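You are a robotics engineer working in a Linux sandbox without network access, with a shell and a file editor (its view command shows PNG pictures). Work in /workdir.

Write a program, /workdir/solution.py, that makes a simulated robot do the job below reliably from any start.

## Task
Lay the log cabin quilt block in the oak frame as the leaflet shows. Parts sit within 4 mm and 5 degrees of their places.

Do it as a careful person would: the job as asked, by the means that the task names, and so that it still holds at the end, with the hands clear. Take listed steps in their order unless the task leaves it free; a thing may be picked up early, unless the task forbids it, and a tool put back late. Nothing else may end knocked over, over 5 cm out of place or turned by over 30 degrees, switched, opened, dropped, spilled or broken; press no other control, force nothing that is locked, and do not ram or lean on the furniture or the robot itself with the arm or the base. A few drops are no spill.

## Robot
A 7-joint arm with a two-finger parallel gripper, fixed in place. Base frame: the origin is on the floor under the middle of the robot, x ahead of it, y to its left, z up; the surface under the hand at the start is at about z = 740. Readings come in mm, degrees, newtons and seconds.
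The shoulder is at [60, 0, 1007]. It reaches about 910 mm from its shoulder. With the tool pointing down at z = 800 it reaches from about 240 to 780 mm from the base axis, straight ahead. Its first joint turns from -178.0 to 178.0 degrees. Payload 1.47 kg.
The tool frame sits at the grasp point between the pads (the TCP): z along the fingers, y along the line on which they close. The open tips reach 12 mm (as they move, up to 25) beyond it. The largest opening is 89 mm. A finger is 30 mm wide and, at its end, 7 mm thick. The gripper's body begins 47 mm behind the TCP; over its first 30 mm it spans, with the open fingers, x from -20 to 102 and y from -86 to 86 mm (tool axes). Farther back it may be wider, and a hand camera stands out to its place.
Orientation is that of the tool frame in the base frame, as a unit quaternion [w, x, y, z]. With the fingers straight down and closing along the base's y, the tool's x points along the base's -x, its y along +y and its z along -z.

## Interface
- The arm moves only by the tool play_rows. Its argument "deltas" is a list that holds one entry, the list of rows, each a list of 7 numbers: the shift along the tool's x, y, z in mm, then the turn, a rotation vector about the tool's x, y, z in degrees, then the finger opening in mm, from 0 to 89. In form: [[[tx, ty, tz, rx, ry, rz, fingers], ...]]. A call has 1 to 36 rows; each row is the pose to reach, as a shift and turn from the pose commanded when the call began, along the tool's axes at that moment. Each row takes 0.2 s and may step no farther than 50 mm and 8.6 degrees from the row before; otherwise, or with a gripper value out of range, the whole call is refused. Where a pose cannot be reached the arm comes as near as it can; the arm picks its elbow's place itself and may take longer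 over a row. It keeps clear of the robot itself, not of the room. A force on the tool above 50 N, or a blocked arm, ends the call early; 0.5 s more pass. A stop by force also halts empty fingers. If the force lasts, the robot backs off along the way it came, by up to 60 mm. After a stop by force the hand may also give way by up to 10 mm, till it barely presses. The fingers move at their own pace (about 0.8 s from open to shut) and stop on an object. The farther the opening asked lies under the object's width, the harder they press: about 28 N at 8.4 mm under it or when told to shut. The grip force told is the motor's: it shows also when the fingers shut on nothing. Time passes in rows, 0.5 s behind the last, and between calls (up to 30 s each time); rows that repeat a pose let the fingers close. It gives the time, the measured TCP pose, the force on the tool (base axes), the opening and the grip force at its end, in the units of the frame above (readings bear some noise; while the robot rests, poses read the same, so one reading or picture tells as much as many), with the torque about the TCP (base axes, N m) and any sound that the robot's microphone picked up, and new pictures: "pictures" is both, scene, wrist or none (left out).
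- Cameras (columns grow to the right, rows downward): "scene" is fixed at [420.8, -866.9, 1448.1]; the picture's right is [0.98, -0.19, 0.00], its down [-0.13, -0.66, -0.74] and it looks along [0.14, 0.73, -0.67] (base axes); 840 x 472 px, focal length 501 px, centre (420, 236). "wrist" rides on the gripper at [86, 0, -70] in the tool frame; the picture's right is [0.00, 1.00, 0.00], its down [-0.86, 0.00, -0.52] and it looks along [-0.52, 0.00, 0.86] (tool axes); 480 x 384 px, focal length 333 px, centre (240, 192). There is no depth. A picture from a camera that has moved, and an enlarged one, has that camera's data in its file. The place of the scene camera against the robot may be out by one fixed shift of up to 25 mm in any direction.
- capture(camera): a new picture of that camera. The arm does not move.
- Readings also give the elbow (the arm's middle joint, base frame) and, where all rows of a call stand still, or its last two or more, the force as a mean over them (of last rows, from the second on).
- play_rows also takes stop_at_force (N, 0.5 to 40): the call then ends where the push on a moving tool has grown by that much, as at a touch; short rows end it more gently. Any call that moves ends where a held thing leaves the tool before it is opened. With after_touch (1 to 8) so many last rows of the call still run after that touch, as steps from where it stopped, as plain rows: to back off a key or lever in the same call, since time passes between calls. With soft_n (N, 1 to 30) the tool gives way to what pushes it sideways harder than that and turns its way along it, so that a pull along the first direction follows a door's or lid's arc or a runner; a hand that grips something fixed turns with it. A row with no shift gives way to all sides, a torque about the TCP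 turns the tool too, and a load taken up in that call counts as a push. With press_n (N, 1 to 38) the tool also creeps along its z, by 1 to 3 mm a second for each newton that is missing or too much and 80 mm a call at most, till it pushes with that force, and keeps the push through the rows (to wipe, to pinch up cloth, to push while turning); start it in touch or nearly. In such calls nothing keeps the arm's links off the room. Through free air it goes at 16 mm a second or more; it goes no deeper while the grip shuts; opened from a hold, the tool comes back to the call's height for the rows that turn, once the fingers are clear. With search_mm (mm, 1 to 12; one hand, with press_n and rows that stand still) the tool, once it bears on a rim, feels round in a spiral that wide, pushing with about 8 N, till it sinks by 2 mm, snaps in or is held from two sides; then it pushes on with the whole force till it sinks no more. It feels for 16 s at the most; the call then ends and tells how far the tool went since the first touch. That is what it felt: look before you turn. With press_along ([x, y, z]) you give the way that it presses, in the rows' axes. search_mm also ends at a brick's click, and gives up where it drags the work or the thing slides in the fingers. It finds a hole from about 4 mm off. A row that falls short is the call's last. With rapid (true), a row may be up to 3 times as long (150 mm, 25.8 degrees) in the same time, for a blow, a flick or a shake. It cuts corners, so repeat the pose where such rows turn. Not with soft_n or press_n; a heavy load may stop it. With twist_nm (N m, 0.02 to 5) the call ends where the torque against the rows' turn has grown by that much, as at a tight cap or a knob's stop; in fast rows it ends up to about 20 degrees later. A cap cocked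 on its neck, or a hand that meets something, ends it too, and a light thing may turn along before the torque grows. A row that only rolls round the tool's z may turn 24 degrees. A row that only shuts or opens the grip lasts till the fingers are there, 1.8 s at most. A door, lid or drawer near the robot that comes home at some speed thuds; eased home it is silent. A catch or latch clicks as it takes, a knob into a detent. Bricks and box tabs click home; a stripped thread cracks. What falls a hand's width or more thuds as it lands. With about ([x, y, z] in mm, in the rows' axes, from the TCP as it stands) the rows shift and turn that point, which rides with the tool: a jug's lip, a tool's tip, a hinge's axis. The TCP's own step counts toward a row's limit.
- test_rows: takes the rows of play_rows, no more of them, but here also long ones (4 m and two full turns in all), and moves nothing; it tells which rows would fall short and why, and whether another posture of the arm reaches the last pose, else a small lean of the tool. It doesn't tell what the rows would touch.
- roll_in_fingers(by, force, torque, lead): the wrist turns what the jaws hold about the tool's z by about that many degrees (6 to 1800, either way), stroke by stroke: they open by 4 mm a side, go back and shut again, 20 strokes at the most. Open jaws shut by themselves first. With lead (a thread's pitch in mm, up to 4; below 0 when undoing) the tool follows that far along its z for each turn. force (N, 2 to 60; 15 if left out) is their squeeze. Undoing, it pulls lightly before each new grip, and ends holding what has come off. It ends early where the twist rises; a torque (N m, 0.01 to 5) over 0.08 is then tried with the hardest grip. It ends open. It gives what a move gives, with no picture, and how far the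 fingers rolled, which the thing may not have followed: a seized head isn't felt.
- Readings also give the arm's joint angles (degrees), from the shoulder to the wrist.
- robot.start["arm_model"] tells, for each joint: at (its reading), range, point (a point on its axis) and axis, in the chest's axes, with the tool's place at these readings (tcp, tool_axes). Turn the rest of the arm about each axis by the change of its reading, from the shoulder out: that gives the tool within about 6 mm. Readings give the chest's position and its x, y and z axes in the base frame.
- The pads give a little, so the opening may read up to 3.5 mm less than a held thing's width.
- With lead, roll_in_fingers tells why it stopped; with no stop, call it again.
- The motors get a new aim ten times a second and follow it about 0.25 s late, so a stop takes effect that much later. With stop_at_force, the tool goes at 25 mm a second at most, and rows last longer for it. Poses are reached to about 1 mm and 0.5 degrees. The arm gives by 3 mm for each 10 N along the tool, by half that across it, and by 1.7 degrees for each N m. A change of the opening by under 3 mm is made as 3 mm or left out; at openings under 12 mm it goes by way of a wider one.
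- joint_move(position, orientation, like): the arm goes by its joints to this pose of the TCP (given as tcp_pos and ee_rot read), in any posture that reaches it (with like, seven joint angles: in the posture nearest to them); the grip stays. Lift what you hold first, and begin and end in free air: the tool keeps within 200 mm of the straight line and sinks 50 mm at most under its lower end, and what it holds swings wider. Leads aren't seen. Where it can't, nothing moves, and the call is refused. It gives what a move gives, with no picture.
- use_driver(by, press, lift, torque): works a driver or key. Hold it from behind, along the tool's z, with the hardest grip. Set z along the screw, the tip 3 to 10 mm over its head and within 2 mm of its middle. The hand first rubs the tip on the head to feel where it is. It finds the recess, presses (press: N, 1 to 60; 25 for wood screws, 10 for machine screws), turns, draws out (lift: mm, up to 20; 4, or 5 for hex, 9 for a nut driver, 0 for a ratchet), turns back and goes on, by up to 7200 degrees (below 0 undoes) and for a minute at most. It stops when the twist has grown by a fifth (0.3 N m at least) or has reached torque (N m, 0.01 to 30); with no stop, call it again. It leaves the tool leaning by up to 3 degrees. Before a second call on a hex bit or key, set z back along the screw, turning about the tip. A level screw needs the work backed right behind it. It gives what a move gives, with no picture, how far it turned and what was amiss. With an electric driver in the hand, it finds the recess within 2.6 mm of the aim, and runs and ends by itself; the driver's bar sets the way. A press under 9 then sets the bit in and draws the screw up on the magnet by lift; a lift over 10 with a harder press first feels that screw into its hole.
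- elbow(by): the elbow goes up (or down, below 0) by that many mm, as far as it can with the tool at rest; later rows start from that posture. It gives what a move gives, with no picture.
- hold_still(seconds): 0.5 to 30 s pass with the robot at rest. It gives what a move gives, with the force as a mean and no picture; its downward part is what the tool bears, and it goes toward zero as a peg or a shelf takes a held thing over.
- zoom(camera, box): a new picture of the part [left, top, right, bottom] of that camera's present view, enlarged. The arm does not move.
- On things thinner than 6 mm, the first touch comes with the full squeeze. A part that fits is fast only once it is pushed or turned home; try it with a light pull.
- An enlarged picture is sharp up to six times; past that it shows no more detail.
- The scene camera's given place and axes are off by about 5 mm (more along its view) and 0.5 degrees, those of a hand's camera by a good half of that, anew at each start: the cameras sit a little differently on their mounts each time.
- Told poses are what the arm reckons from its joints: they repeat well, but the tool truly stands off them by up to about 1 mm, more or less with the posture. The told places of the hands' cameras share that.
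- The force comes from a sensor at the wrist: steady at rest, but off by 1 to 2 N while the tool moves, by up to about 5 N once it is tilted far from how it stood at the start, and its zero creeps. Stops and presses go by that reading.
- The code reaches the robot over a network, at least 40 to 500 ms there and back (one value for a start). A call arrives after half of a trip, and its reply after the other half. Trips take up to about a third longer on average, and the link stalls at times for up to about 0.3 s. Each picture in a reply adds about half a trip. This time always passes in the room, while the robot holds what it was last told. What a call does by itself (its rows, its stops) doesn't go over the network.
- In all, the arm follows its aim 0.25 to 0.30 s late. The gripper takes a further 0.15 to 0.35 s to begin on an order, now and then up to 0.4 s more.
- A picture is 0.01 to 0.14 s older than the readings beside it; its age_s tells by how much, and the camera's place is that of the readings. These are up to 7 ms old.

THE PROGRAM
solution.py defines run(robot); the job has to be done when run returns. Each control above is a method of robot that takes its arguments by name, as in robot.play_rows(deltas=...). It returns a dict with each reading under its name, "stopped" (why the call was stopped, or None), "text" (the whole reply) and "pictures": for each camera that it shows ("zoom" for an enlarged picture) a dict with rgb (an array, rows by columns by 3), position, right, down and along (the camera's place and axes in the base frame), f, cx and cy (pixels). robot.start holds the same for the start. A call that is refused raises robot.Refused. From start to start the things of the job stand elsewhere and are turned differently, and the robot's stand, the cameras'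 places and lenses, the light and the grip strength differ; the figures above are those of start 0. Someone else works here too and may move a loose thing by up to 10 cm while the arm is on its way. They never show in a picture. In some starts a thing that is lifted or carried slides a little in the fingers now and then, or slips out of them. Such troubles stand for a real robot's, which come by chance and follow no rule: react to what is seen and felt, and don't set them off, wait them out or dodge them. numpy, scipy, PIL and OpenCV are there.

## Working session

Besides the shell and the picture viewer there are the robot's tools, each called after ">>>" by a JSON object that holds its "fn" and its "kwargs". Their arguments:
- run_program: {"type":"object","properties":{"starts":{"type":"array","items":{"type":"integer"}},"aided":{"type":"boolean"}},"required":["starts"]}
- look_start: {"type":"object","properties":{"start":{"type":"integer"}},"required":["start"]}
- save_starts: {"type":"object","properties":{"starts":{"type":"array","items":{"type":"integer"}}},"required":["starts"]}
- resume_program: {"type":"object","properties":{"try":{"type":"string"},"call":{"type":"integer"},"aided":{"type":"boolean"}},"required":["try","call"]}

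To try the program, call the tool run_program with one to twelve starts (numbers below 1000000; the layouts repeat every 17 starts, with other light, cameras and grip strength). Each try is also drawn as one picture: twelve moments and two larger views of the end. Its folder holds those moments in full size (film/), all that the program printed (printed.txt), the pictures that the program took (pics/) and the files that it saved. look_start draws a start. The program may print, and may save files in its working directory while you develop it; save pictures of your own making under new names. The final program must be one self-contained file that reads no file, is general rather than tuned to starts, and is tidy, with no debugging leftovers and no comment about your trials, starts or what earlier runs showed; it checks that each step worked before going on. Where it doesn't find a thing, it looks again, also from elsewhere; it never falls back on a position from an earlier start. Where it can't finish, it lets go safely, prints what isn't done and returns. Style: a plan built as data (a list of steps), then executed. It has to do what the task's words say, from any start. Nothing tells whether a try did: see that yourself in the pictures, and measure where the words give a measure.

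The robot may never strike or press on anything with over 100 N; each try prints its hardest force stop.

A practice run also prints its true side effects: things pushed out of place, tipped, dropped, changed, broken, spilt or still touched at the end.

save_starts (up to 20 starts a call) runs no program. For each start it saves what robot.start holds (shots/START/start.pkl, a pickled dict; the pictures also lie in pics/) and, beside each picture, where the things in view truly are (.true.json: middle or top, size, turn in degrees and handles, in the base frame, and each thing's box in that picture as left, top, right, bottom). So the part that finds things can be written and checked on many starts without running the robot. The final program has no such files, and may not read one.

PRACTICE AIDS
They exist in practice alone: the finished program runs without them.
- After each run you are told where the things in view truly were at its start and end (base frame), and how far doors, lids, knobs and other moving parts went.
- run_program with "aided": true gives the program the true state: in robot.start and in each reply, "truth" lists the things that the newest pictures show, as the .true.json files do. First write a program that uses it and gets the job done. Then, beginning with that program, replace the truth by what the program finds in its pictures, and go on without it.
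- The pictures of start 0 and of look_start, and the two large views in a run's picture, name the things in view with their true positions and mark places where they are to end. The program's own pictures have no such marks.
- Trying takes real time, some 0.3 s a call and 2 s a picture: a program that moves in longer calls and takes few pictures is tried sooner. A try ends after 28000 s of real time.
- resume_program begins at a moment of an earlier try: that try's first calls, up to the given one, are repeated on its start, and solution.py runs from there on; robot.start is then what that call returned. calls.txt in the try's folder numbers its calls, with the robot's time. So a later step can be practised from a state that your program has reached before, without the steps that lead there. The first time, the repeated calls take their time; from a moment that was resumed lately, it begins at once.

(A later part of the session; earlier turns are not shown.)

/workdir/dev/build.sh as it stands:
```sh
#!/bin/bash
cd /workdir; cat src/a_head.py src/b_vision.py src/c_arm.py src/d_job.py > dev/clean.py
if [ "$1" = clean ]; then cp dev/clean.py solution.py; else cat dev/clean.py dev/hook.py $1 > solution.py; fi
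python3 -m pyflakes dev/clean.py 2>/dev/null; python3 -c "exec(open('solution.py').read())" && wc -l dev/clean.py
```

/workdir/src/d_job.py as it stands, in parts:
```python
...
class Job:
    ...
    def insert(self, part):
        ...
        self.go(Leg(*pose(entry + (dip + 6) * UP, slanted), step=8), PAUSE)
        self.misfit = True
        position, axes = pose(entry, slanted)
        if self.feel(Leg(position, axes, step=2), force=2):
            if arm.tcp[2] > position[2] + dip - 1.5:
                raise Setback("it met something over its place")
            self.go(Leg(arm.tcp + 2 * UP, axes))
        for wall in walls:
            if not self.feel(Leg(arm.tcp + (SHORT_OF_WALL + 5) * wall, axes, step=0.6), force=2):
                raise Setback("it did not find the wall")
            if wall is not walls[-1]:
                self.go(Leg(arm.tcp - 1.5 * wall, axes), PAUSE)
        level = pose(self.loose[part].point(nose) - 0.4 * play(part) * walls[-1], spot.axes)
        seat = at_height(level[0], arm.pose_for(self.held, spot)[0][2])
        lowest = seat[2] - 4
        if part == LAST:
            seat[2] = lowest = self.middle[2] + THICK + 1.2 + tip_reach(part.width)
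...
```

View /tmp/leaf.png

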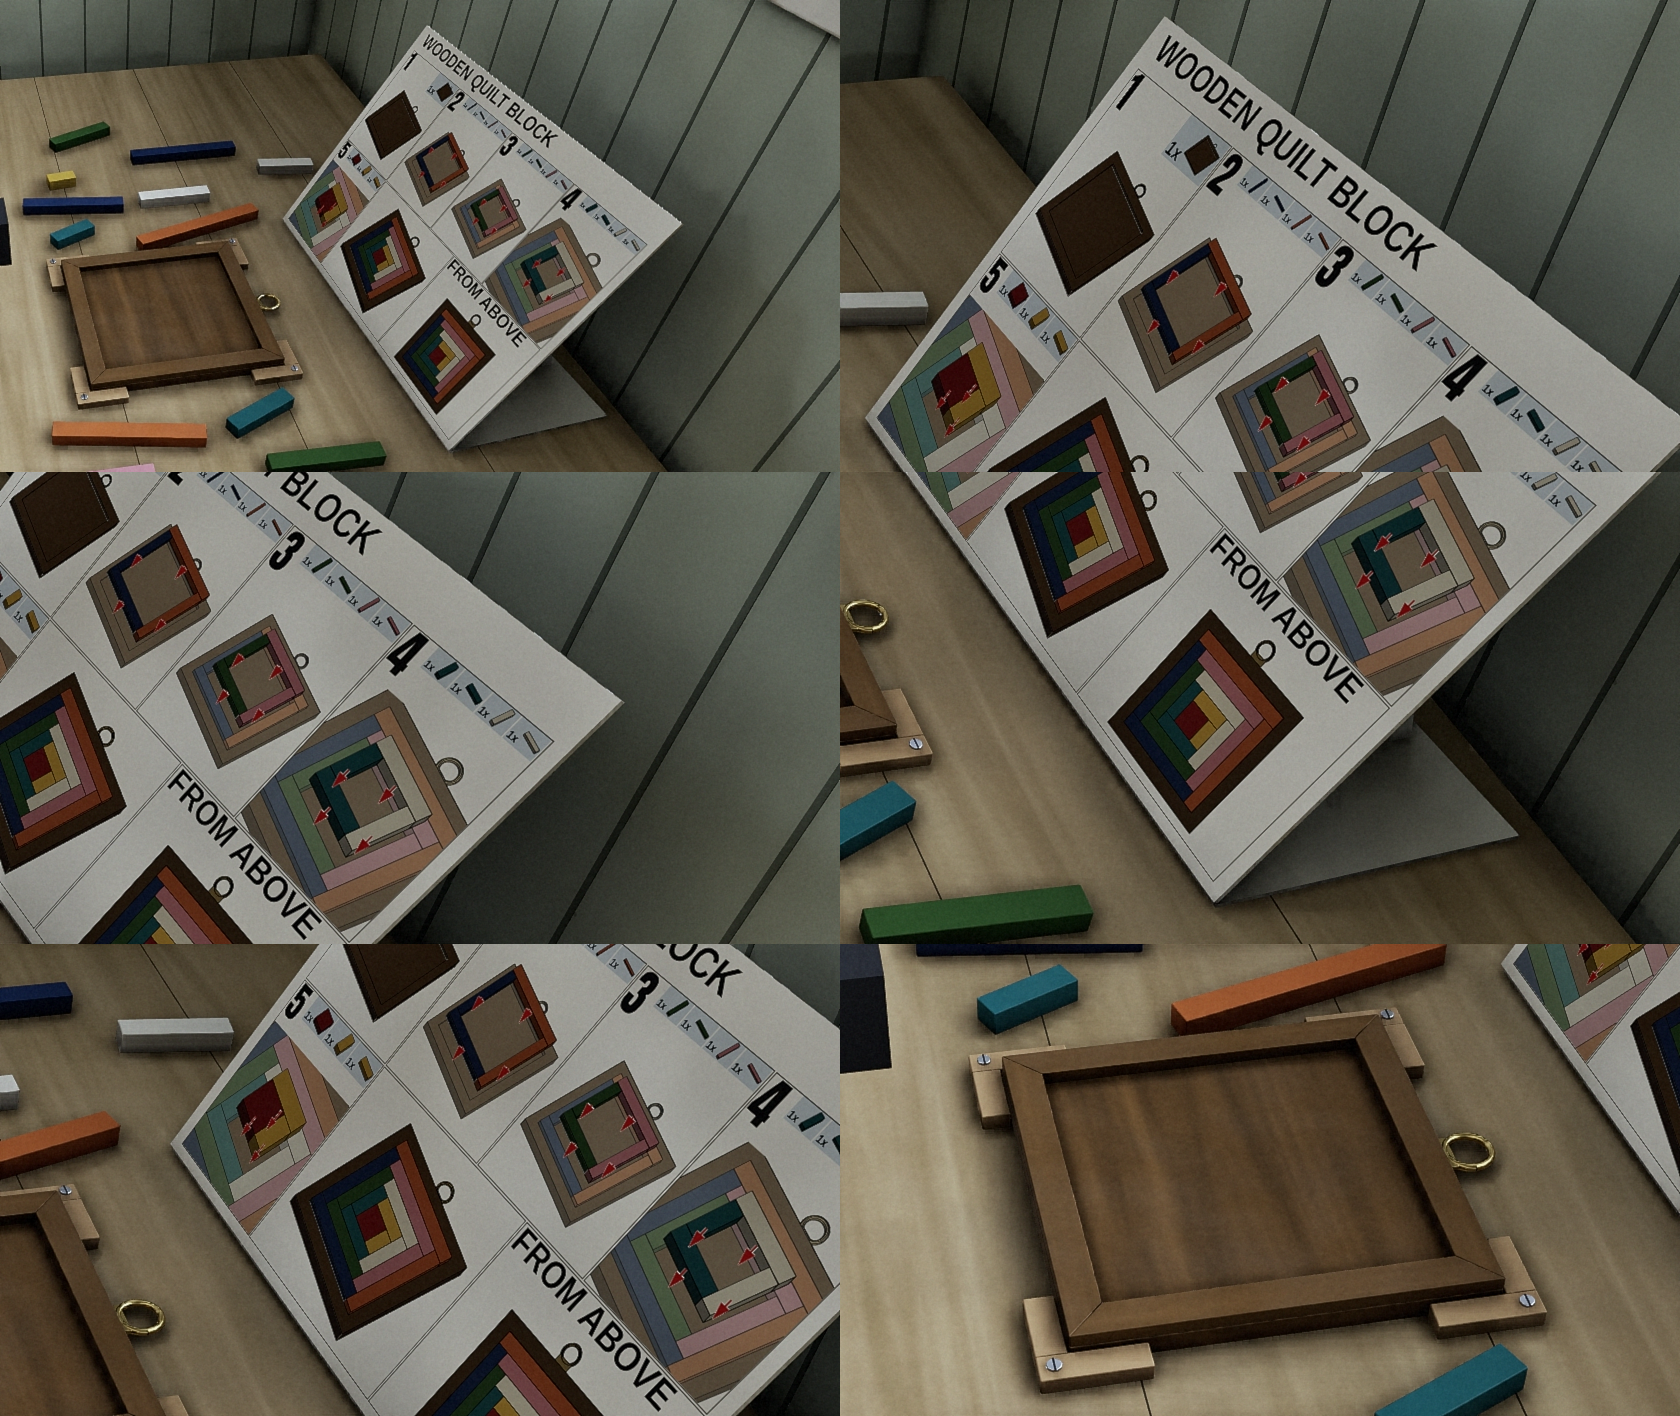

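```bash
cd /workdir && cp -r src dev/src_v3 && sed -i 's/(SHORT_OF_WALL + 5) \* wall/(SHORT_OF_WALL + 7) * wall/' src/d_job.py && dev/build.sh clean && tail -20 solution.py && grep -n -i -E "truth|open\(|pickle|debug|TODO|start [0-9]|trial|hook" solution.py
```

```text
1410 dev/clean.py
                return
        with contextlib.suppress(Setback):
            if self.held:
                self.feel(Leg(at_height(self.arm.tcp, self.table + 20), step=3), force=2.5)
                self.let_go(8)


def run(robot):
    job = Job(robot)
    plan = [("find the frame and the parts", job.find_things, ())]
    plan += [(f"lay the {part.name}", job.lay, (part,)) for part in PARTS]
    plan += [("check the block", job.check_block, ())]
    for done, (_, step, arguments) in enumerate(plan):
        try:
            step(*arguments)
        except (Stuck, Setback) as trouble:
            print(f"Stopped: {trouble}. Not done: " + "; ".join(title for title, _, _ in plan[done:]))
            job.give_up()
            return
    print("The block is laid.")
```

>>> {"fn": "run_program", "kwargs": {"starts": [3001,3002,3003,3004,3005,3006,3007,3008,3009,3010,3011,3012]}}

```text
start 3001: the program ran to its end; ended at 822 s after 395 calls; force stops 0; side effects: none; picture: runs/023_start3001/film.png
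truly, at the start (base frame, mm): red square middle [481.0, -471.0, 748.0], turned 9.0 degrees; short yellow strip middle [517.0, 221.0, 748.0], turned -20.0 degrees; long yellow strip middle [571.0, -404.0, 748.0], turned 1.0 degrees; short teal strip middle [454.0, 49.0, 748.0], turned -11.0 degrees; long teal strip middle [740.0, -275.0, 748.0], turned 0.0 degrees; short white strip middle [776.0, 293.0, 748.0], turned -26.0 degrees; long white strip middle [721.0, 155.0, 748.0], turned 0.0 degrees; short green strip middle [639.0, 328.0, 748.0], turned -33.0 degrees; long green strip middle [767.0, -345.0, 748.0], turned 20.0 degrees; short pink strip middle [550.0, -354.0, 748.0], turned -5.0 degrees; long pink strip middle [748.0, -453.0, 748.0], turned 28.0 degrees; short blue strip middle [508.0, 151.0, 748.0], turned -11.0 degrees; long blue strip middle [681.0, 200.0, 748.0], turned 6.0 degrees; short orange strip middle [577.0, -290.0, 748.0], turned 3.0 degrees; long orange strip middle [696.0, 82.0, 748.0], turned 25.0 degrees; oak frame middle [648.0, -100.0, 750.0], turned -90.0 degrees
truly, at the end (base frame, mm): red square middle [621.0, -89.0, 760.0], turned 90.0 degrees; short yellow strip middle [622.0, -121.0, 760.0], turned 0.0 degrees; long yellow strip middle [652.0, -101.0, 760.0], turned -90.0 degrees; short teal strip middle [631.0, -59.0, 760.0], turned 0.0 degrees; long teal strip middle [590.0, -91.0, 760.0], turned -90.0 degrees; short white strip middle [621.0, -141.0, 760.0], turned 0.0 degrees; long white strip middle [672.0, -101.0, 760.0], turned -90.0 degrees; short green strip middle [631.0, -39.0, 760.0], turned 0.0 degrees; long green strip middle [570.0, -91.0, 760.0], turned -90.0 degrees; short pink strip middle [621.0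, -161.0, 760.0], turned 0.0 degrees; long pink strip middle [691.0, -100.0, 760.0], turned -90.0 degrees; short blue strip middle [631.0, -20.0, 760.0], turned 0.0 degrees; long blue strip middle [550.0, -91.0, 760.0], turned -90.0 degrees; short orange strip middle [621.0, -181.0, 760.0], turned 0.0 degrees; long orange strip middle [711.0, -100.0, 760.0], turned -90.0 degrees; oak frame middle [648.0, -100.0, 750.0], turned -90.0 degrees
long orange strip: it slipped out of the fingers; trying again
long orange strip: it slipped out of the fingers; trying again
The block is laid.

start 3002: the program ran to its end; ended at 807 s after 361 calls; force stops 0; side effects: none; picture: runs/023_start3002/film.png
truly, at the start (base frame, mm): red square middle [469.0, -477.0, 748.0], turned -40.0 degrees; short yellow strip middle [639.0, 155.0, 748.0], turned -32.0 degrees; long yellow strip middle [580.0, -460.0, 748.0], turned -20.0 degrees; short teal strip middle [566.0, 90.0, 748.0], turned -18.0 degrees; long teal strip middle [718.0, -292.0, 748.0], turned 5.0 degrees; short white strip middle [723.0, 150.0, 748.0], turned 18.0 degrees; long white strip middle [868.0, 130.0, 748.0], turned -11.0 degrees; short green strip middle [450.0, 266.0, 748.0], turned -16.0 degrees; long green strip middle [716.0, -365.0, 748.0], turned 14.0 degrees; short pink strip middle [496.0, -365.0, 748.0], turned -3.0 degrees; long pink strip middle [697.0, -427.0, 748.0], turned 3.0 degrees; short blue strip middle [527.0, 161.0, 748.0], turned 1.0 degrees; long blue strip middle [717.0, 240.0, 748.0], turned 1.0 degrees; short orange strip middle [528.0, -305.0, 748.0], turned -1.0 degrees; long orange strip middle [703.0, 68.0, 748.0], turned -13.0 degrees; oak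 frame middle [648.0, -100.0, 750.0], turned -90.0 degrees
truly, at the end (base frame, mm): red square middle [620.0, -90.0, 760.0], turned 0.0 degrees; short yellow strip middle [620.0, -122.0, 760.0], turned 0.0 degrees; long yellow strip middle [651.0, -102.0, 760.0], turned -90.0 degrees; short teal strip middle [630.0, -60.0, 760.0], turned 0.0 degrees; long teal strip middle [589.0, -91.0, 760.0], turned -90.0 degrees; short white strip middle [620.0, -142.0, 760.0], turned 0.0 degrees; long white strip middle [670.0, -101.0, 760.0], turned -90.0 degrees; short green strip middle [630.0, -40.0, 760.0], turned 0.0 degrees; long green strip middle [569.0, -91.0, 760.0], turned -90.0 degrees; short pink strip middle [620.0, -161.0, 760.0], turned 0.0 degrees; long pink strip middle [690.0, -101.0, 760.0], turned -90.0 degrees; short blue strip middle [630.0, -20.0, 760.0], turned 0.0 degrees; long blue strip middle [549.0, -91.0, 760.0], turned -90.0 degrees; short orange strip middle [620.0, -181.0, 760.0], turned 0.0 degrees; long orange strip middle [710.0, -101.0, 760.0], turned -90.0 degrees; oak frame middle [647.0, -101.0, 750.0], turned -90.0 degrees
The block is laid.

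start 3003: the program ran to its end; ended at 744 s after 361 calls; force stops 0; side effects: none; picture: runs/023_start3003/film.png
truly, at the start (base frame, mm): red square middle [664.0, -377.0, 748.0], turned -16.0 degrees; short yellow strip middle [531.0, 213.0, 748.0], turned -21.0 degrees; long yellow strip middle [571.0, -411.0, 748.0], turned -16.0 degrees; short teal strip middle [489.0, 96.0, 748.0], turned 23.0 degrees; long teal strip middle [759.0, -299.0, 748.0], turned -2.0 degrees; short white strip middle [846.0, 232.0, 748.0], turned 9.0 degrees; long white strip middle [684.0, 167.0, 748.0], turned -8.0 degrees; short green strip middle [517.0, 294.0, 748.0], turned 30.0 degrees; long green strip middle [805.0, -354.0, 748.0], turned -1.0 degrees; short pink strip middle [554.0, -324.0, 748.0], turned 14.0 degrees; long pink strip middle [792.0, -428.0, 748.0], turned 14.0 degrees; short blue strip middle [499.0, 156.0, 748.0], turned 11.0 degrees; long blue strip middle [680.0, 225.0, 748.0], turned -5.0 degrees; short orange strip middle [600.0, -258.0, 748.0], turned 1.0 degrees; long orange strip middle [716.0, 89.0, 748.0], turned 12.0 degrees; oak frame middle [648.0, -100.0, 750.0], turned -90.0 degrees
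truly, at the end (base frame, mm): red square middle [621.0, -89.0, 760.0], turned 0.0 degrees; short yellow strip middle [620.0, -121.0, 760.0], turned 0.0 degrees; long yellow strip middle [651.0, -100.0, 760.0], turned -90.0 degrees; short teal strip middle [630.0, -59.0, 760.0], turned 0.0 degrees; long teal strip middle [589.0, -90.0, 760.0], turned -90.0 degrees; short white strip middle [621.0, -140.0, 760.0], turned 0.0 degrees; long white strip middle [671.0, -101.0, 760.0], turned -90.0 degrees; short green strip middle [630.0, -39.0, 760.0], turned 0.0 degrees; long green strip middle [569.0, -90.0, 760.0], turned -90.0 degrees; short pink strip middle [620.0, -160.0, 760.0], turned 0.0 degrees; long pink strip middle [690.0, -100.0, 760.0], turned -90.0 degrees; short blue strip middle [630.0, -19.0, 760.0], turned 0.0 degrees; long blue strip middle [549.0, -90.0, 760.0], turned -90.0 degrees; short orange strip middle [620.0, -180.0, 760.0], turned 0.0 degrees; long orange strip middle [710.0, -99.0, 760.0], turned -90.0 degrees; oak frame middle [647.0, -100.0, 750.0], turned -90.0 degrees
The block is laid.

start 3004: the program ran to its end; ended at 886 s after 359 calls; force stops 0; side effects: none; picture: runs/023_start3004/film.png
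truly, at the start (base frame, mm): red square middle [478.0, -491.0, 748.0], turned -23.0 degrees; short yellow strip middle [475.0, 117.0, 748.0], turned 29.0 degrees; long yellow strip middle [449.0, -403.0, 748.0], turned 10.0 degrees; short teal strip middle [443.0, 28.0, 748.0], turned 26.0 degrees; long teal strip middle [699.0, -279.0, 748.0], turned 17.0 degrees; short white strip middle [777.0, 310.0, 748.0], turned -1.0 degrees; long white strip middle [750.0, 155.0, 748.0], turned 0.0 degrees; short green strip middle [575.0, 309.0, 748.0], turned -27.0 degrees; long green strip middle [726.0, -353.0, 748.0], turned -7.0 degrees; short pink strip middle [572.0, -357.0, 748.0], turned -11.0 degrees; long pink strip middle [806.0, -412.0, 748.0], turned -12.0 degrees; short blue strip middle [591.0, 143.0, 748.0], turned 2.0 degrees; long blue strip middle [684.0, 209.0, 748.0], turned 14.0 degrees; short orange strip middle [563.0, -288.0, 748.0], turned 16.0 degrees; long orange strip middle [729.0, 97.0, 748.0], turned -4.0 degrees
truly, at the end (base frame, mm): red square middle [621.0, -91.0, 760.0], turned 0.0 degrees; short yellow strip middle [620.0, -122.0, 760.0], turned 0.0 degrees; long yellow strip middle [651.0, -102.0, 760.0], turned -90.0 degrees; short teal strip middle [631.0, -60.0, 760.0], turned 0.0 degrees; long teal strip middle [589.0, -91.0, 760.0], turned -90.0 degrees; short white strip middle [621.0, -142.0, 760.0], turned 0.0 degrees; long white strip middle [671.0, -101.0, 760.0], turned -90.0 degrees; short green strip middle [631.0, -40.0, 760.0], turned 0.0 degrees; long green strip middle [570.0, -92.0, 760.0], turned -90.0 degrees; short pink strip middle [620.0, -162.0, 760.0], turned 0.0 degrees; long pink strip middle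 [691.0, -101.0, 760.0], turned -90.0 degrees; short blue strip middle [631.0, -20.0, 760.0], turned 0.0 degrees; long blue strip middle [550.0, -91.0, 760.0], turned -90.0 degrees; short orange strip middle [621.0, -181.0, 760.0], turned 0.0 degrees; long orange strip middle [711.0, -101.0, 760.0], turned -90.0 degrees; oak frame middle [648.0, -101.0, 750.0], turned -90.0 degrees
long pink strip: the fingers did not close on it as planned; trying again
The block is laid.

start 3005: the program ran to its end; ended at 985 s after 419 calls; force stops 0; side effects: none; picture: runs/023_start3005/film.png
truly, at the start (base frame, mm): red square middle [456.0, -447.0, 748.0], turned -14.0 degrees; short yellow strip middle [529.0, 263.0, 748.0], turned 37.0 degrees; long yellow strip middle [468.0, -292.0, 748.0], turned -28.0 degrees; short teal strip middle [486.0, 91.0, 748.0], turned -28.0 degrees; long teal strip middle [761.0, -291.0, 748.0], turned 13.0 degrees; short white strip middle [849.0, 235.0, 748.0], turned -27.0 degrees; long white strip middle [738.0, 151.0, 748.0], turned 1.0 degrees; short green strip middle [607.0, 326.0, 748.0], turned -17.0 degrees; long green strip middle [740.0, -348.0, 748.0], turned -3.0 degrees; short pink strip middle [496.0, -354.0, 748.0], turned -3.0 degrees; long pink strip middle [775.0, -416.0, 748.0], turned -17.0 degrees; short blue strip middle [569.0, 159.0, 748.0], turned 1.0 degrees; long blue strip middle [657.0, 220.0, 748.0], turned -16.0 degrees; short orange strip middle [606.0, -271.0, 748.0], turned 24.0 degrees; long orange strip middle [704.0, 94.0, 748.0], turned -12.0 degrees; oak frame middle [648.0, -100.0, 750.0], turned -90.0 degrees
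truly, at the end (base frame, mm): red square middle [620.0, -92.0, 760.0], turned 0.0 degrees; short yellow strip middle [621.0, -122.0, 760.0], turned 0.0 degrees; long yellow strip middle [651.0, -102.0, 760.0], turned -90.0 degrees; short teal strip middle [631.0, -60.0, 760.0], turned 0.0 degrees; long teal strip middle [589.0, -91.0, 760.0], turned -90.0 degrees; short white strip middle [621.0, -142.0, 760.0], turned 0.0 degrees; long white strip middle [671.0, -102.0, 760.0], turned -90.0 degrees; short green strip middle [631.0, -40.0, 760.0], turned 0.0 degrees; long green strip middle [570.0, -91.0, 760.0], turned -90.0 degrees; short pink strip middle [620.0, -162.0, 760.0], turned 0.0 degrees; long pink strip middle [691.0, -101.0, 760.0], turned -90.0 degrees; short blue strip middle [630.0, -20.0, 760.0], turned 0.0 degrees; long blue strip middle [550.0, -91.0, 760.0], turned -90.0 degrees; short orange strip middle [621.0, -181.0, 760.0], turned 0.0 degrees; long orange strip middle [711.0, -101.0, 760.0], turned -90.0 degrees; oak frame middle [648.0, -101.0, 750.0], turned -90.0 degrees
long blue strip: it slipped out of the fingers; trying again
long green strip: it slipped out of the fingers; trying again
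short white strip: it slipped out of the fingers; trying again
short white strip: it slipped out of the fingers; trying again
The block is laid.

start 3006: the program ran to its end; ended at 861 s after 347 calls; force stops 0; side effects: none; picture: runs/023_start3006/film.png
truly, at the start (base frame, mm): red square middle [535.0, -524.0, 748.0], turned 3.0 degrees; short yellow strip middle [474.0, 229.0, 748.0], turned 4.0 degrees; long yellow strip middle [483.0, -404.0, 748.0], turned 2.0 degrees; short teal strip middle [563.0, 57.0, 748.0], turned -11.0 degrees; long teal strip middle [695.0, -277.0, 748.0], turned -38.0 degrees; short white strip middle [817.0, 287.0, 748.0], turned -34.0 degrees; long white strip middle [731.0, 175.0, 748.0], turned 4.0 degrees; short green strip middle [501.0, 295.0, 748.0], turned 10.0 degrees; long green strip middle [731.0, -370.0, 748.0], turned 14.0 degrees; short pink strip middle [482.0, -346.0, 748.0], turned -1.0 degrees; long pink strip middle [730.0, -448.0, 748.0], turned -24.0 degrees; short blue strip middle [518.0, 152.0, 748.0], turned -11.0 degrees; long blue strip middle [668.0, 230.0, 748.0], turned 0.0 degrees; short orange strip middle [533.0, -307.0, 748.0], turned 2.0 degrees; long orange strip middle [727.0, 87.0, 748.0], turned 21.0 degrees; oak frame middle [648.0, -100.0, 750.0], turned -90.0 degrees
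truly, at the end (base frame, mm): red square middle [620.0, -89.0, 760.0], turned 0.0 degrees; short yellow strip middle [622.0, -121.0, 760.0], turned 0.0 degrees; long yellow strip middle [652.0, -100.0, 760.0], turned -90.0 degrees; short teal strip middle [631.0, -59.0, 760.0], turned 0.0 degrees; long teal strip middle [590.0, -90.0, 760.0], turned -90.0 degrees; short white strip middle [621.0, -141.0, 760.0], turned 0.0 degrees; long white strip middle [672.0, -101.0, 760.0], turned -90.0 degrees; short green strip middle [631.0, -39.0, 760.0], turned 0.0 degrees; long green strip middle [570.0, -90.0, 760.0], turned -90.0 degrees; short pink strip middle [622.0, -161.0, 760.0], turned 0.0 degrees; long pink strip middle [692.0, -100.0, 760.0], turned -90.0 degrees; short blue strip middle [631.0, -19.0, 760.0], turned 0.0 degrees; long blue strip middle [550.0, -90.0, 760.0], turned -90.0 degrees; short orange strip middle [621.0, -180.0, 760.0], turned 0.0 degrees; long orange strip middle [711.0, -100.0, 760.0], turned -90.0 degrees; oak frame middle [649.0, -100.0, 750.0], turned -90.0 degrees
The block is laid.

start 3007: the program ran to its end; ended at 832 s after 358 calls; force stops 0; side effects: none; picture: runs/023_start3007/film.png
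truly, at the start (base frame, mm): red square middle [508.0, -480.0, 748.0], turned -11.0 degrees; short yellow strip middle [455.0, 209.0, 748.0], turned -16.0 degrees; long yellow strip middle [544.0, -406.0, 748.0], turned -35.0 degrees; short teal strip middle [433.0, 0.0, 748.0], turned -5.0 degrees; long teal strip middle [733.0, -289.0, 748.0], turned 1.0 degrees; short white strip middle [832.0, 254.0, 748.0], turned -19.0 degrees; long white strip middle [755.0, 149.0, 748.0], turned -2.0 degrees; short green strip middle [545.0, 271.0, 748.0], turned -16.0 degrees; long green strip middle [803.0, -372.0, 748.0], turned -26.0 degrees; short pink strip middle [566.0, -340.0, 748.0], turned 2.0 degrees; long pink strip middle [761.0, -451.0, 748.0], turned 1.0 degrees; short blue strip middle [577.0, 149.0, 748.0], turned -3.0 degrees; long blue strip middle [668.0, 204.0, 748.0], turned 10.0 degrees; short orange strip middle [580.0, -296.0, 748.0], turned -3.0 degrees; long orange strip middle [704.0, 85.0, 748.0], turned -12.0 degrees
truly, at the end (base frame, mm): red square middle [621.0, -89.0, 760.0], turned 0.0 degrees; short yellow strip middle [621.0, -121.0, 760.0], turned 0.0 degrees; long yellow strip middle [651.0, -99.0, 760.0], turned -90.0 degrees; short teal strip middle [631.0, -59.0, 760.0], turned 0.0 degrees; long teal strip middle [589.0, -91.0, 760.0], turned -90.0 degrees; short white strip middle [621.0, -141.0, 760.0], turned 0.0 degrees; long white strip middle [671.0, -100.0, 760.0], turned -90.0 degrees; short green strip middle [631.0, -39.0, 760.0], turned 0.0 degrees; long green strip middle [569.0, -90.0, 760.0], turned -90.0 degrees; short pink strip middle [621.0, -161.0, 760.0], turned 0.0 degrees; long pink strip middle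 [691.0, -100.0, 760.0], turned -90.0 degrees; short blue strip middle [630.0, -20.0, 760.0], turned 0.0 degrees; long blue strip middle [550.0, -91.0, 760.0], turned -90.0 degrees; short orange strip middle [621.0, -181.0, 760.0], turned 0.0 degrees; long orange strip middle [711.0, -100.0, 760.0], turned -90.0 degrees; oak frame middle [648.0, -100.0, 750.0], turned -90.0 degrees
The block is laid.

start 3008: the program ran to its end; ended at 792 s after 347 calls; force stops 0; side effects: none; picture: runs/023_start3008/film.png
truly, at the start (base frame, mm): red square middle [486.0, -491.0, 748.0], turned -20.0 degrees; short yellow strip middle [416.0, 126.0, 748.0], turned -9.0 degrees; long yellow strip middle [580.0, -446.0, 748.0], turned 31.0 degrees; short teal strip middle [491.0, 71.0, 748.0], turned 29.0 degrees; long teal strip middle [693.0, -283.0, 748.0], turned -4.0 degrees; short white strip middle [820.0, 308.0, 748.0], turned 26.0 degrees; long white strip middle [704.0, 186.0, 748.0], turned 0.0 degrees; short green strip middle [520.0, 291.0, 748.0], turned 8.0 degrees; long green strip middle [738.0, -342.0, 748.0], turned 12.0 degrees; short pink strip middle [562.0, -344.0, 748.0], turned -12.0 degrees; long pink strip middle [703.0, -408.0, 748.0], turned -8.0 degrees; short blue strip middle [552.0, 170.0, 748.0], turned -11.0 degrees; long blue strip middle [714.0, 226.0, 748.0], turned -2.0 degrees; short orange strip middle [498.0, -284.0, 748.0], turned -4.0 degrees; long orange strip middle [713.0, 73.0, 748.0], turned 20.0 degrees; oak frame middle [648.0, -100.0, 750.0], turned -90.0 degrees
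truly, at the end (base frame, mm): red square middle [620.0, -89.0, 760.0], turned 0.0 degrees; short yellow strip middle [622.0, -120.0, 760.0], turned 0.0 degrees; long yellow strip middle [652.0, -99.0, 760.0], turned -90.0 degrees; short teal strip middle [632.0, -58.0, 760.0], turned 0.0 degrees; long teal strip middle [590.0, -90.0, 760.0], turned -90.0 degrees; short white strip middle [622.0, -140.0, 760.0], turned 0.0 degrees; long white strip middle [672.0, -100.0, 760.0], turned -90.0 degrees; short green strip middle [631.0, -39.0, 760.0], turned 0.0 degrees; long green strip middle [570.0, -89.0, 760.0], turned -90.0 degrees; short pink strip middle [621.0, -160.0, 760.0], turned 0.0 degrees; long pink strip middle [692.0, -100.0, 760.0], turned -90.0 degrees; short blue strip middle [632.0, -19.0, 760.0], turned 0.0 degrees; long blue strip middle [550.0, -89.0, 760.0], turned -90.0 degrees; short orange strip middle [621.0, -180.0, 760.0], turned 0.0 degrees; long orange strip middle [711.0, -99.0, 760.0], turned -90.0 degrees; oak frame middle [649.0, -99.0, 750.0], turned -90.0 degrees
The block is laid.

start 3009: the program ran to its end; ended at 1716 s after 716 calls; force stops 1, the hardest at 50 N; side effects: none; picture: runs/023_start3009/film.png
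truly, at the start (base frame, mm): red square middle [546.0, -507.0, 748.0], turned 26.0 degrees; short yellow strip middle [549.0, 207.0, 748.0], turned 6.0 degrees; long yellow strip middle [573.0, -444.0, 748.0], turned -12.0 degrees; short teal strip middle [545.0, 76.0, 748.0], turned 25.0 degrees; long teal strip middle [692.0, -273.0, 748.0], turned 24.0 degrees; short white strip middle [881.0, 185.0, 748.0], turned -8.0 degrees; long white strip middle [700.0, 137.0, 748.0], turned 0.0 degrees; short green strip middle [596.0, 322.0, 748.0], turned 22.0 degrees; long green strip middle [737.0, -345.0, 748.0], turned -3.0 degrees; short pink strip middle [503.0, -332.0, 748.0], turned -1.0 degrees; long pink strip middle [669.0, -394.0, 748.0], turned -2.0 degrees; short blue strip middle [556.0, 141.0, 748.0], turned -8.0 degrees; long blue strip middle [742.0, 249.0, 748.0], turned 0.0 degrees; short orange strip middle [548.0, -277.0, 748.0], turned -12.0 degrees; long orange strip middle [715.0, 61.0, 748.0], turned 15.0 degrees; oak frame middle [648.0, -100.0, 750.0], turned -90.0 degrees
truly, at the end (base frame, mm): red square middle [546.0, -507.0, 748.0], turned 26.0 degrees; short yellow strip middle [549.0, 207.0, 748.0], turned 6.0 degrees; long yellow strip middle [573.0, -444.0, 748.0], turned -12.0 degrees; short teal strip middle [584.0, 75.0, 748.0], turned 8.0 degrees; long teal strip middle [589.0, -91.0, 760.0], turned -90.0 degrees; short white strip middle [620.0, -141.0, 760.0], turned 0.0 degrees; long white strip middle [670.0, -101.0, 760.0], turned -90.0 degrees; short green strip middle [630.0, -40.0, 760.0], turned 0.0 degrees; long green strip middle [569.0, -91.0, 760.0], turned -90.0 degrees; short pink strip middle [619.0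, -161.0, 760.0], turned 0.0 degrees; long pink strip middle [690.0, -100.0, 760.0], turned -90.0 degrees; short blue strip middle [629.0, -20.0, 760.0], turned 0.0 degrees; long blue strip middle [549.0, -91.0, 760.0], turned -90.0 degrees; short orange strip middle [620.0, -181.0, 760.0], turned 0.0 degrees; long orange strip middle [710.0, -100.0, 760.0], turned -90.0 degrees; oak frame middle [647.0, -100.0, 750.0], turned -90.0 degrees
long orange strip: the fingers did not close on it as planned; trying again
short orange strip: the fingers did not close on it as planned; trying again
long blue strip: the fingers did not close on it as planned; trying again
long blue strip: the fingers did not close on it as planned; trying again
short blue strip: the fingers did not close on it as planned; trying again
long pink strip: the fingers did not close on it as planned; trying again
short pink strip: the fingers did not close on it as planned; trying again
short pink strip: the fingers did not close on it as planned; trying again
long green strip: the fingers did not close on it as planned; trying again
short green strip: the fingers did not close on it as planned; trying again
short green strip: the fingers did not close on it as planned; trying again
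short green strip: it is not where it was; trying again
long white strip: the fingers did not close on it as planned; trying again
short white strip: it slipped out of the fingers; trying again
short white strip: the fingers did not close on it as planned; trying again
short white strip: the fingers did not close on it as planned; trying again
short white strip: the fingers did not close on it as planned; trying again
long teal strip: the fingers did not close on it as planned; trying again
short teal strip: the fingers did not close on it as planned; trying again
short teal strip: the fingers did not close on it as planned; trying again
short teal strip: the fingers did not close on it as planned; trying again
short teal strip: the fingers did not close on it as planned; trying again
short teal strip: the fingers did not close on it as planned; trying again
short teal strip: the fingers did not close on it as planned; trying again
short teal strip: the fingers did not close on it as planned; trying again
short teal strip: the arm did not get there (stopped in row 1: the force on the tool passed its limit at 50 N (the readings are from after the stop); the commanded pose is now the measured one); trying again
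short teal strip: the fingers did not close on it as planned; trying again
Stopped: the short teal strip could not be laid. Not done: lay the short teal strip; lay the long yellow strip; lay the short yellow strip; lay the red square; check the block

start 3010: the program ran to its end; ended at 759 s after 358 calls; force stops 0; side effects: none; picture: runs/023_start3010/film.png
truly, at the start (base frame, mm): red square middle [612.0, -355.0, 748.0], turned -26.0 degrees; short yellow strip middle [435.0, 214.0, 748.0], turned 33.0 degrees; long yellow strip middle [574.0, -448.0, 748.0], turned 38.0 degrees; short teal strip middle [495.0, 109.0, 748.0], turned 0.0 degrees; long teal strip middle [719.0, -288.0, 748.0], turned -32.0 degrees; short white strip middle [864.0, 286.0, 748.0], turned 10.0 degrees; long white strip middle [745.0, 159.0, 748.0], turned 0.0 degrees; short green strip middle [628.0, 300.0, 748.0], turned -10.0 degrees; long green strip middle [880.0, -281.0, 748.0], turned -33.0 degrees; short pink strip middle [490.0, -368.0, 748.0], turned -15.0 degrees; long pink strip middle [733.0, -409.0, 748.0], turned -4.0 degrees; short blue strip middle [501.0, 158.0, 748.0], turned -8.0 degrees; long blue strip middle [692.0, 224.0, 748.0], turned 16.0 degrees; short orange strip middle [486.0, -262.0, 748.0], turned -13.0 degrees; long orange strip middle [708.0, 102.0, 748.0], turned 11.0 degrees; oak frame middle [648.0, -100.0, 750.0], turned -90.0 degrees
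truly, at the end (base frame, mm): red square middle [620.0, -91.0, 760.0], turned 0.0 degrees; short yellow strip middle [622.0, -122.0, 760.0], turned 0.0 degrees; long yellow strip middle [652.0, -102.0, 760.0], turned -90.0 degrees; short teal strip middle [632.0, -60.0, 760.0], turned 0.0 degrees; long teal strip middle [590.0, -91.0, 760.0], turned -90.0 degrees; short white strip middle [622.0, -141.0, 760.0], turned 0.0 degrees; long white strip middle [672.0, -101.0, 760.0], turned -90.0 degrees; short green strip middle [632.0, -40.0, 760.0], turned 0.0 degrees; long green strip middle [570.0, -91.0, 760.0], turned -90.0 degrees; short pink strip middle [622.0, -161.0, 760.0], turned 0.0 degrees; long pink strip middle [692.0, -101.0, 760.0], turned -90.0 degrees; short blue strip middle [631.0, -20.0, 760.0], turned 0.0 degrees; long blue strip middle [550.0, -91.0, 760.0], turned -90.0 degrees; short orange strip middle [622.0, -181.0, 760.0], turned 0.0 degrees; long orange strip middle [711.0, -100.0, 760.0], turned -90.0 degrees; oak frame middle [648.0, -101.0, 750.0], turned -90.0 degrees
The block is laid.

start 3011: the program ran to its end; ended at 723 s after 339 calls; force stops 0; side effects: none; picture: runs/023_start3011/film.png
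truly, at the start (base frame, mm): red square middle [537.0, -501.0, 748.0], turned 6.0 degrees; short yellow strip middle [452.0, 230.0, 748.0], turned -9.0 degrees; long yellow strip middle [626.0, -438.0, 748.0], turned -21.0 degrees; short teal strip middle [419.0, -25.0, 748.0], turned 11.0 degrees; long teal strip middle [686.0, -301.0, 748.0], turned 5.0 degrees; short white strip middle [717.0, 249.0, 748.0], turned 1.0 degrees; long white strip middle [749.0, 147.0, 748.0], turned -8.0 degrees; short green strip middle [505.0, 310.0, 748.0], turned 11.0 degrees; long green strip middle [751.0, -350.0, 748.0], turned 0.0 degrees; short pink strip middle [498.0, -346.0, 748.0], turned 4.0 degrees; long pink strip middle [791.0, -434.0, 748.0], turned -17.0 degrees; short blue strip middle [507.0, 169.0, 748.0], turned -8.0 degrees; long blue strip middle [715.0, 201.0, 748.0], turned -7.0 degrees; short orange strip middle [523.0, -273.0, 748.0], turned -18.0 degrees; long orange strip middle [690.0, 72.0, 748.0], turned 11.0 degrees; oak frame middle [648.0, -100.0, 750.0], turned -90.0 degrees
truly, at the end (base frame, mm): red square middle [621.0, -89.0, 760.0], turned 91.0 degrees; short yellow strip middle [621.0, -121.0, 760.0], turned 0.0 degrees; long yellow strip middle [651.0, -101.0, 760.0], turned -90.0 degrees; short teal strip middle [631.0, -59.0, 760.0], turned 0.0 degrees; long teal strip middle [589.0, -90.0, 760.0], turned -90.0 degrees; short white strip middle [622.0, -141.0, 760.0], turned 0.0 degrees; long white strip middle [671.0, -101.0, 760.0], turned -90.0 degrees; short green strip middle [631.0, -39.0, 760.0], turned 0.0 degrees; long green strip middle [570.0, -91.0, 760.0], turned -90.0 degrees; short pink strip middle [621.0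, -161.0, 760.0], turned 0.0 degrees; long pink strip middle [691.0, -100.0, 760.0], turned -90.0 degrees; short blue strip middle [630.0, -19.0, 760.0], turned 0.0 degrees; long blue strip middle [550.0, -90.0, 760.0], turned -90.0 degrees; short orange strip middle [621.0, -181.0, 760.0], turned 0.0 degrees; long orange strip middle [711.0, -100.0, 760.0], turned -90.0 degrees; oak frame middle [648.0, -100.0, 750.0], turned -90.0 degrees
The block is laid.

start 3012: the program ran to its end; ended at 767 s after 358 calls; force stops 0; side effects: none; picture: runs/023_start3012/film.png
truly, at the start (base frame, mm): red square middle [449.0, -435.0, 748.0], turned -28.0 degrees; short yellow strip middle [487.0, 227.0, 748.0], turned -36.0 degrees; long yellow strip middle [540.0, -427.0, 748.0], turned -22.0 degrees; short teal strip middle [657.0, 89.0, 748.0], turned 11.0 degrees; long teal strip middle [767.0, -299.0, 748.0], turned -1.0 degrees; short white strip middle [693.0, 330.0, 748.0], turned -21.0 degrees; long white strip middle [758.0, 140.0, 748.0], turned -15.0 degrees; short green strip middle [569.0, 313.0, 748.0], turned -26.0 degrees; long green strip middle [730.0, -376.0, 748.0], turned 5.0 degrees; short pink strip middle [463.0, -353.0, 748.0], turned -14.0 degrees; long pink strip middle [713.0, -454.0, 748.0], turned -24.0 degrees; short blue strip middle [511.0, 149.0, 748.0], turned 12.0 degrees; long blue strip middle [661.0, 224.0, 748.0], turned 5.0 degrees; short orange strip middle [579.0, -277.0, 748.0], turned -6.0 degrees; long orange strip middle [794.0, 74.0, 748.0], turned 5.0 degrees; oak frame middle [648.0, -100.0, 750.0], turned -90.0 degrees
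truly, at the end (base frame, mm): red square middle [621.0, -90.0, 760.0], turned 0.0 degrees; short yellow strip middle [621.0, -122.0, 760.0], turned 0.0 degrees; long yellow strip middle [651.0, -102.0, 760.0], turned -90.0 degrees; short teal strip middle [630.0, -60.0, 760.0], turned 0.0 degrees; long teal strip middle [589.0, -91.0, 760.0], turned -90.0 degrees; short white strip middle [621.0, -142.0, 760.0], turned 0.0 degrees; long white strip middle [671.0, -101.0, 760.0], turned -90.0 degrees; short green strip middle [631.0, -40.0, 760.0], turned 0.0 degrees; long green strip middle [569.0, -91.0, 760.0], turned -90.0 degrees; short pink strip middle [620.0, -161.0, 760.0], turned 0.0 degrees; long pink strip middle [691.0, -100.0, 760.0], turned -90.0 degrees; short blue strip middle [630.0, -20.0, 760.0], turned 0.0 degrees; long blue strip middle [549.0, -91.0, 760.0], turned -90.0 degrees; short orange strip middle [621.0, -181.0, 760.0], turned 0.0 degrees; long orange strip middle [710.0, -101.0, 760.0], turned -90.0 degrees; oak frame middle [647.0, -101.0, 750.0], turned -90.0 degrees
The block is laid.
```

```bash
cd /workdir && ls runs/023_start3009 && ls runs/023_start3009/pics | wc -l && head -c 6000 runs/023_start3009/calls.txt; cat dev/hook.py
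```

```text
calls.txt
film
film.png
pics
printed.txt
solution.py
536
1 4.5 s joint_move
2 5.6 s play_rows
3 8.8 s play_rows
4 12.8 s play_rows
5 17.2 s play_rows
6 20.9 s play_rows
7 24.6 s play_rows
8 29.2 s play_rows
9 31.0 s play_rows
10 35.3 s play_rows
11 36.8 s play_rows
12 39.6 s play_rows
13 41.9 s play_rows
14 43.5 s play_rows
15 45.7 s play_rows
16 47.6 s play_rows
17 49.1 s play_rows
18 50.8 s play_rows
19 52.5 s play_rows
20 54.0 s play_rows
21 58.0 s play_rows
22 61.9 s play_rows
23 65.8 s play_rows
24 71.0 s play_rows
25 72.7 s play_rows
26 74.8 s play_rows
27 76.8 s play_rows
28 78.3 s play_rows
29 82.2 s play_rows
30 83.6 s play_rows
31 85.5 s play_rows
32 88.6 s play_rows
33 91.2 s play_rows
34 92.7 s play_rows
35 94.0 s play_rows
36 95.5 s play_rows
37 96.4 s play_rows
38 98.1 s play_rows
39 101.9 s play_rows
40 104.0 s play_rows
41 105.4 s play_rows
42 108.8 s play_rows
43 111.5 s play_rows
44 113.4 s play_rows
45 115.0 s play_rows
46 117.3 s play_rows
47 119.2 s play_rows
48 120.7 s play_rows
49 122.5 s play_rows
50 124.4 s play_rows
51 125.9 s play_rows
52 129.9 s play_rows
53 133.8 s play_rows
54 137.6 s play_rows
55 143.0 s play_rows
56 144.7 s play_rows
57 146.8 s play_rows
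58 148.4 s play_rows
59 150.0 s play_rows
60 151.9 s play_rows
61 153.2 s play_rows
62 155.3 s play_rows
63 158.1 s play_rows
64 161.5 s play_rows
65 162.9 s play_rows
66 164.6 s play_rows
67 166.1 s play_rows
68 167.0 s play_rows
69 168.7 s play_rows
70 172.5 s play_rows
71 174.7 s play_rows
72 176.0 s play_rows
73 179.6 s play_rows
74 183.0 s play_rows
75 185.2 s play_rows
76 186.9 s play_rows
77 189.1 s play_rows
78 190.8 s play_rows
79 192.3 s play_rows
80 195.2 s play_rows
81 197.3 s play_rows
82 199.7 s play_rows
83 201.0 s play_rows
84 202.9 s play_rows
85 205.1 s play_rows
86 207.4 s play_rows
87 209.0 s play_rows
88 211.1 s play_rows
89 213.1 s play_rows
90 214.5 s play_rows
91 216.2 s play_rows
92 218.4 s play_rows
93 219.9 s play_rows
94 224.0 s play_rows
95 227.9 s play_rows
96 231.7 s play_rows
97 241.6 s play_rows
98 243.3 s play_rows
99 245.4 s play_rows
100 247.3 s play_rows
101 248.8 s play_rows
102 249.9 s play_rows
103 252.1 s play_rows
104 254.1 s play_rows
105 255.4 s play_rows
106 257.2 s play_rows
107 259.3 s play_rows
108 261.6 s play_rows
109 263.3 s play_rows
110 265.5 s play_rows
111 267.5 s play_rows
112 268.9 s play_rows
113 270.6 s play_rows
114 272.7 s play_rows
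115 274.3 s play_rows
116 278.3 s play_rows
117 282.2 s play_rows
118 286.0 s play_rows
119 295.6 s play_rows
120 297.3 s play_rows
121 299.4 s play_rows
122 301.1 s play_rows
123 302.6 s play_rows
124 307.8 s play_rows
125 309.0 s play_rows
126 311.1 s play_rows
127 313.6 s play_rows
128 316.9 s play_rows
129 318.3 s play_rows
130 319.9 s play_rows
131 321.3 s play_rows
132 322.2 s play_rows
133 324.0 s play_rows
134 328.2 s play_rows
135 330.4 s play_rows
136 331.9 s play_rows
137 335.6 s play_rows
138 338.0 s play_rows
139 340.1 s play_rows
140 341.8 s play_rows
141 344.7 s play_rows
142 347.4 s play_rows
143 348.9 s play_rows
144 350.7 s play_rows
145 352.6 s play_rows
146 354.1 s play_rows
147 358.1 s play_rows
148 362.0 s play_rows
149 365.9 s play_rows
150 374.1 s play_rows
151 375.8 s play_rows
152 377.9 s play_rows
153 379.4 s play_rows
154 381.0 s play_rows
155 383.1 s play_rows
156 384.3 s play_rows
157 386.4 s play_rows
158 389.4 s play_rows
159 393.4 s play_rows
160 394.5 s play_rows
161 396.1 s play_rows
162 397.5 s play_rows
163 398.5 s play_rows
164 400.2 s play_rows
165 404.4 s play_rows
166 406.7 s play_rows
167 408.2 s play_rows
168 411.9 s play_rows
169 413.0 s play_rows
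170 414.8 s play_rows
171 418.4 s joint_move
172 421.3 s play_rows
173 423.6 s play_rows
174 425.2 s play_rows
175 427.4 s play_rows
176 429.1 s play_rows
177 430.8 s play_rows
178 433.4 s play_rows
179 435.5 s play_rows
180 438.0 s play_rows
181 439.5 s play_rows
182 441.2 s play_rows
183 442.9 s play_rows
184 444.5 s play_rows
185 448.0 s joint_move
186 450.0 s play_rows
187 451.7 s play_rows
188 453.4 s play_rows
189 455.5 s play_rows
190 457.2 s play_rows
191 458.7 s play_rows
192 460.4 s play_rows
193 462.2 s play_rows
194 463.7 s play_rows
195 467.5 s joint_move
196 469.0 s play_rows
197 470.5 s play_rows
198 474.6 s play_rows
199 478.4 s play_rows
200 482.2 s play_rows
201 487.1 s play_rows
202 488.8 s play_rows
203 490.9 s play_rows
204 492.5 s play_rows
205 494.0 s play_rows
206 496.7 s play_rows
207 497.8 s play_rows
208 500.0 s play_rows
209 502.9 s play_rows
210 506.9 s play_rows
211 508.2 s play_rows
212 509.6 s play_rows
213 511.1 s play_rows
214 512.0 s play_rows
215 513.7 s play_rows
216 516.9 s play_rows
217 519.0 s play_rows
218 520.4 s play_rows
219 523.8 s play_rows
220 525.0 s play_rows
221 527.2 s play_rows
222 530.1 s joint_move
223 532.6 s play_rows
224 534.9 s play_rows
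225 536.5 s play_rows
226 538.7 s play_rows
227 540.7 s play_rows
228 542.3 s play_rows
229 544.1 s play_rows
230 546.3 s play_rows
231 547.8 s play_rows
232 551.8 s play_rows
233 555.7 s play_rows
234 559.5 s play_rows
235 565.3 s play_rows
236 566.9 s play_rows
237 569.0 s play_rows
238 570.8 s play_rows
239 572.3 s play_rows
240 574.1 s play_rows
241 576.2 s play_rows
242 578.4 s play_rows
243 579.8 s play_rows
244 581.7 s play_rows
245 583.3 s play_rows
246 584.9 s play_rows
247 586.6 s play_rows
248 588.7 s play_rows
249 590.6 s play_rows
250 592.1 s play_rows
251 594.0 s play_rows
252 596.0 s play_rows
253 597.5 s play_rows
254 601.5 s play_rows
255 605.4 s play_rows
256 609.2 s play_rows
257 614.0 s play_rows
258 615.7 s play_rows
259 617.8 s play_rows
260 619.6 s play_rows
261 621.1 s play_rows
262 623.5 s play_rows
263 624.6 s play_rows
264 626.9 s play_rows
265 629.9 s play_rows
266 633.9 s play_rows
267 635.2 s play_rows
268 636.8 s play_rows
269 638.2 s play_rows
270 639.2 s play_rows
271 640.9 s play_rows
272 644.5 s play_rows
273 646.6 s play_rows
274 648.5 s play_rows
275 652.1 s play_rows
276 656.9 s play_rows
277 659.0 s play_rows
278 660.6 s play_rows
279 663.0 s play_rows
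280 66

# ======== development hook
import pickle as _pk, sys as _sys, traceback as _tb, time as _time
_LOG=[]; _EV=[]; _TRUE={}; _inject=None
class _Proxy:
    def __init__(s,r):
        s._r=r; s.Refused=r.Refused; s.start=r.start; s._keep('start',{},r.start)
    def _keep(s,name,kw,r):
        f=_sys._getframe(2); st=[]
        while f:
            if f.f_code.co_name in Job.__dict__: st.append(f.f_code.co_name)
            f=f.f_back
        d={k:v for k,v in r.items() if k not in('arm_model',)}
        d['pictures']={k:{**p,'rgb':cv2.imencode('.png',np.asarray(p['rgb'],'u1'))[1]} for k,p in (r.get('pictures') or {}).items()}
        d['call']=(name,kw); d['stack']=st[::-1]; _LOG.append(d)
        for t in r.get('truth') or []: _TRUE[t['name']]=t
    def __getattr__(s,name):
        def f(**kw):
            r=_inject(s,name,kw) if _inject else None
            if r is None: r=getattr(s._r,name)(**kw)
            s._keep(name,kw,r); return r
        return f
_print=print
def print(*a): _print('[%d t=%.0f]'%(len(_LOG)-1,_LOG[-1].get('time_s',0)),*a)
_run=run
def run(robot):
    try: _run(_Proxy(robot))
    except Exception: _print(_tb.format_exc())
    finally: _pk.dump(_LOG,open('log.pkl','wb'))
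```

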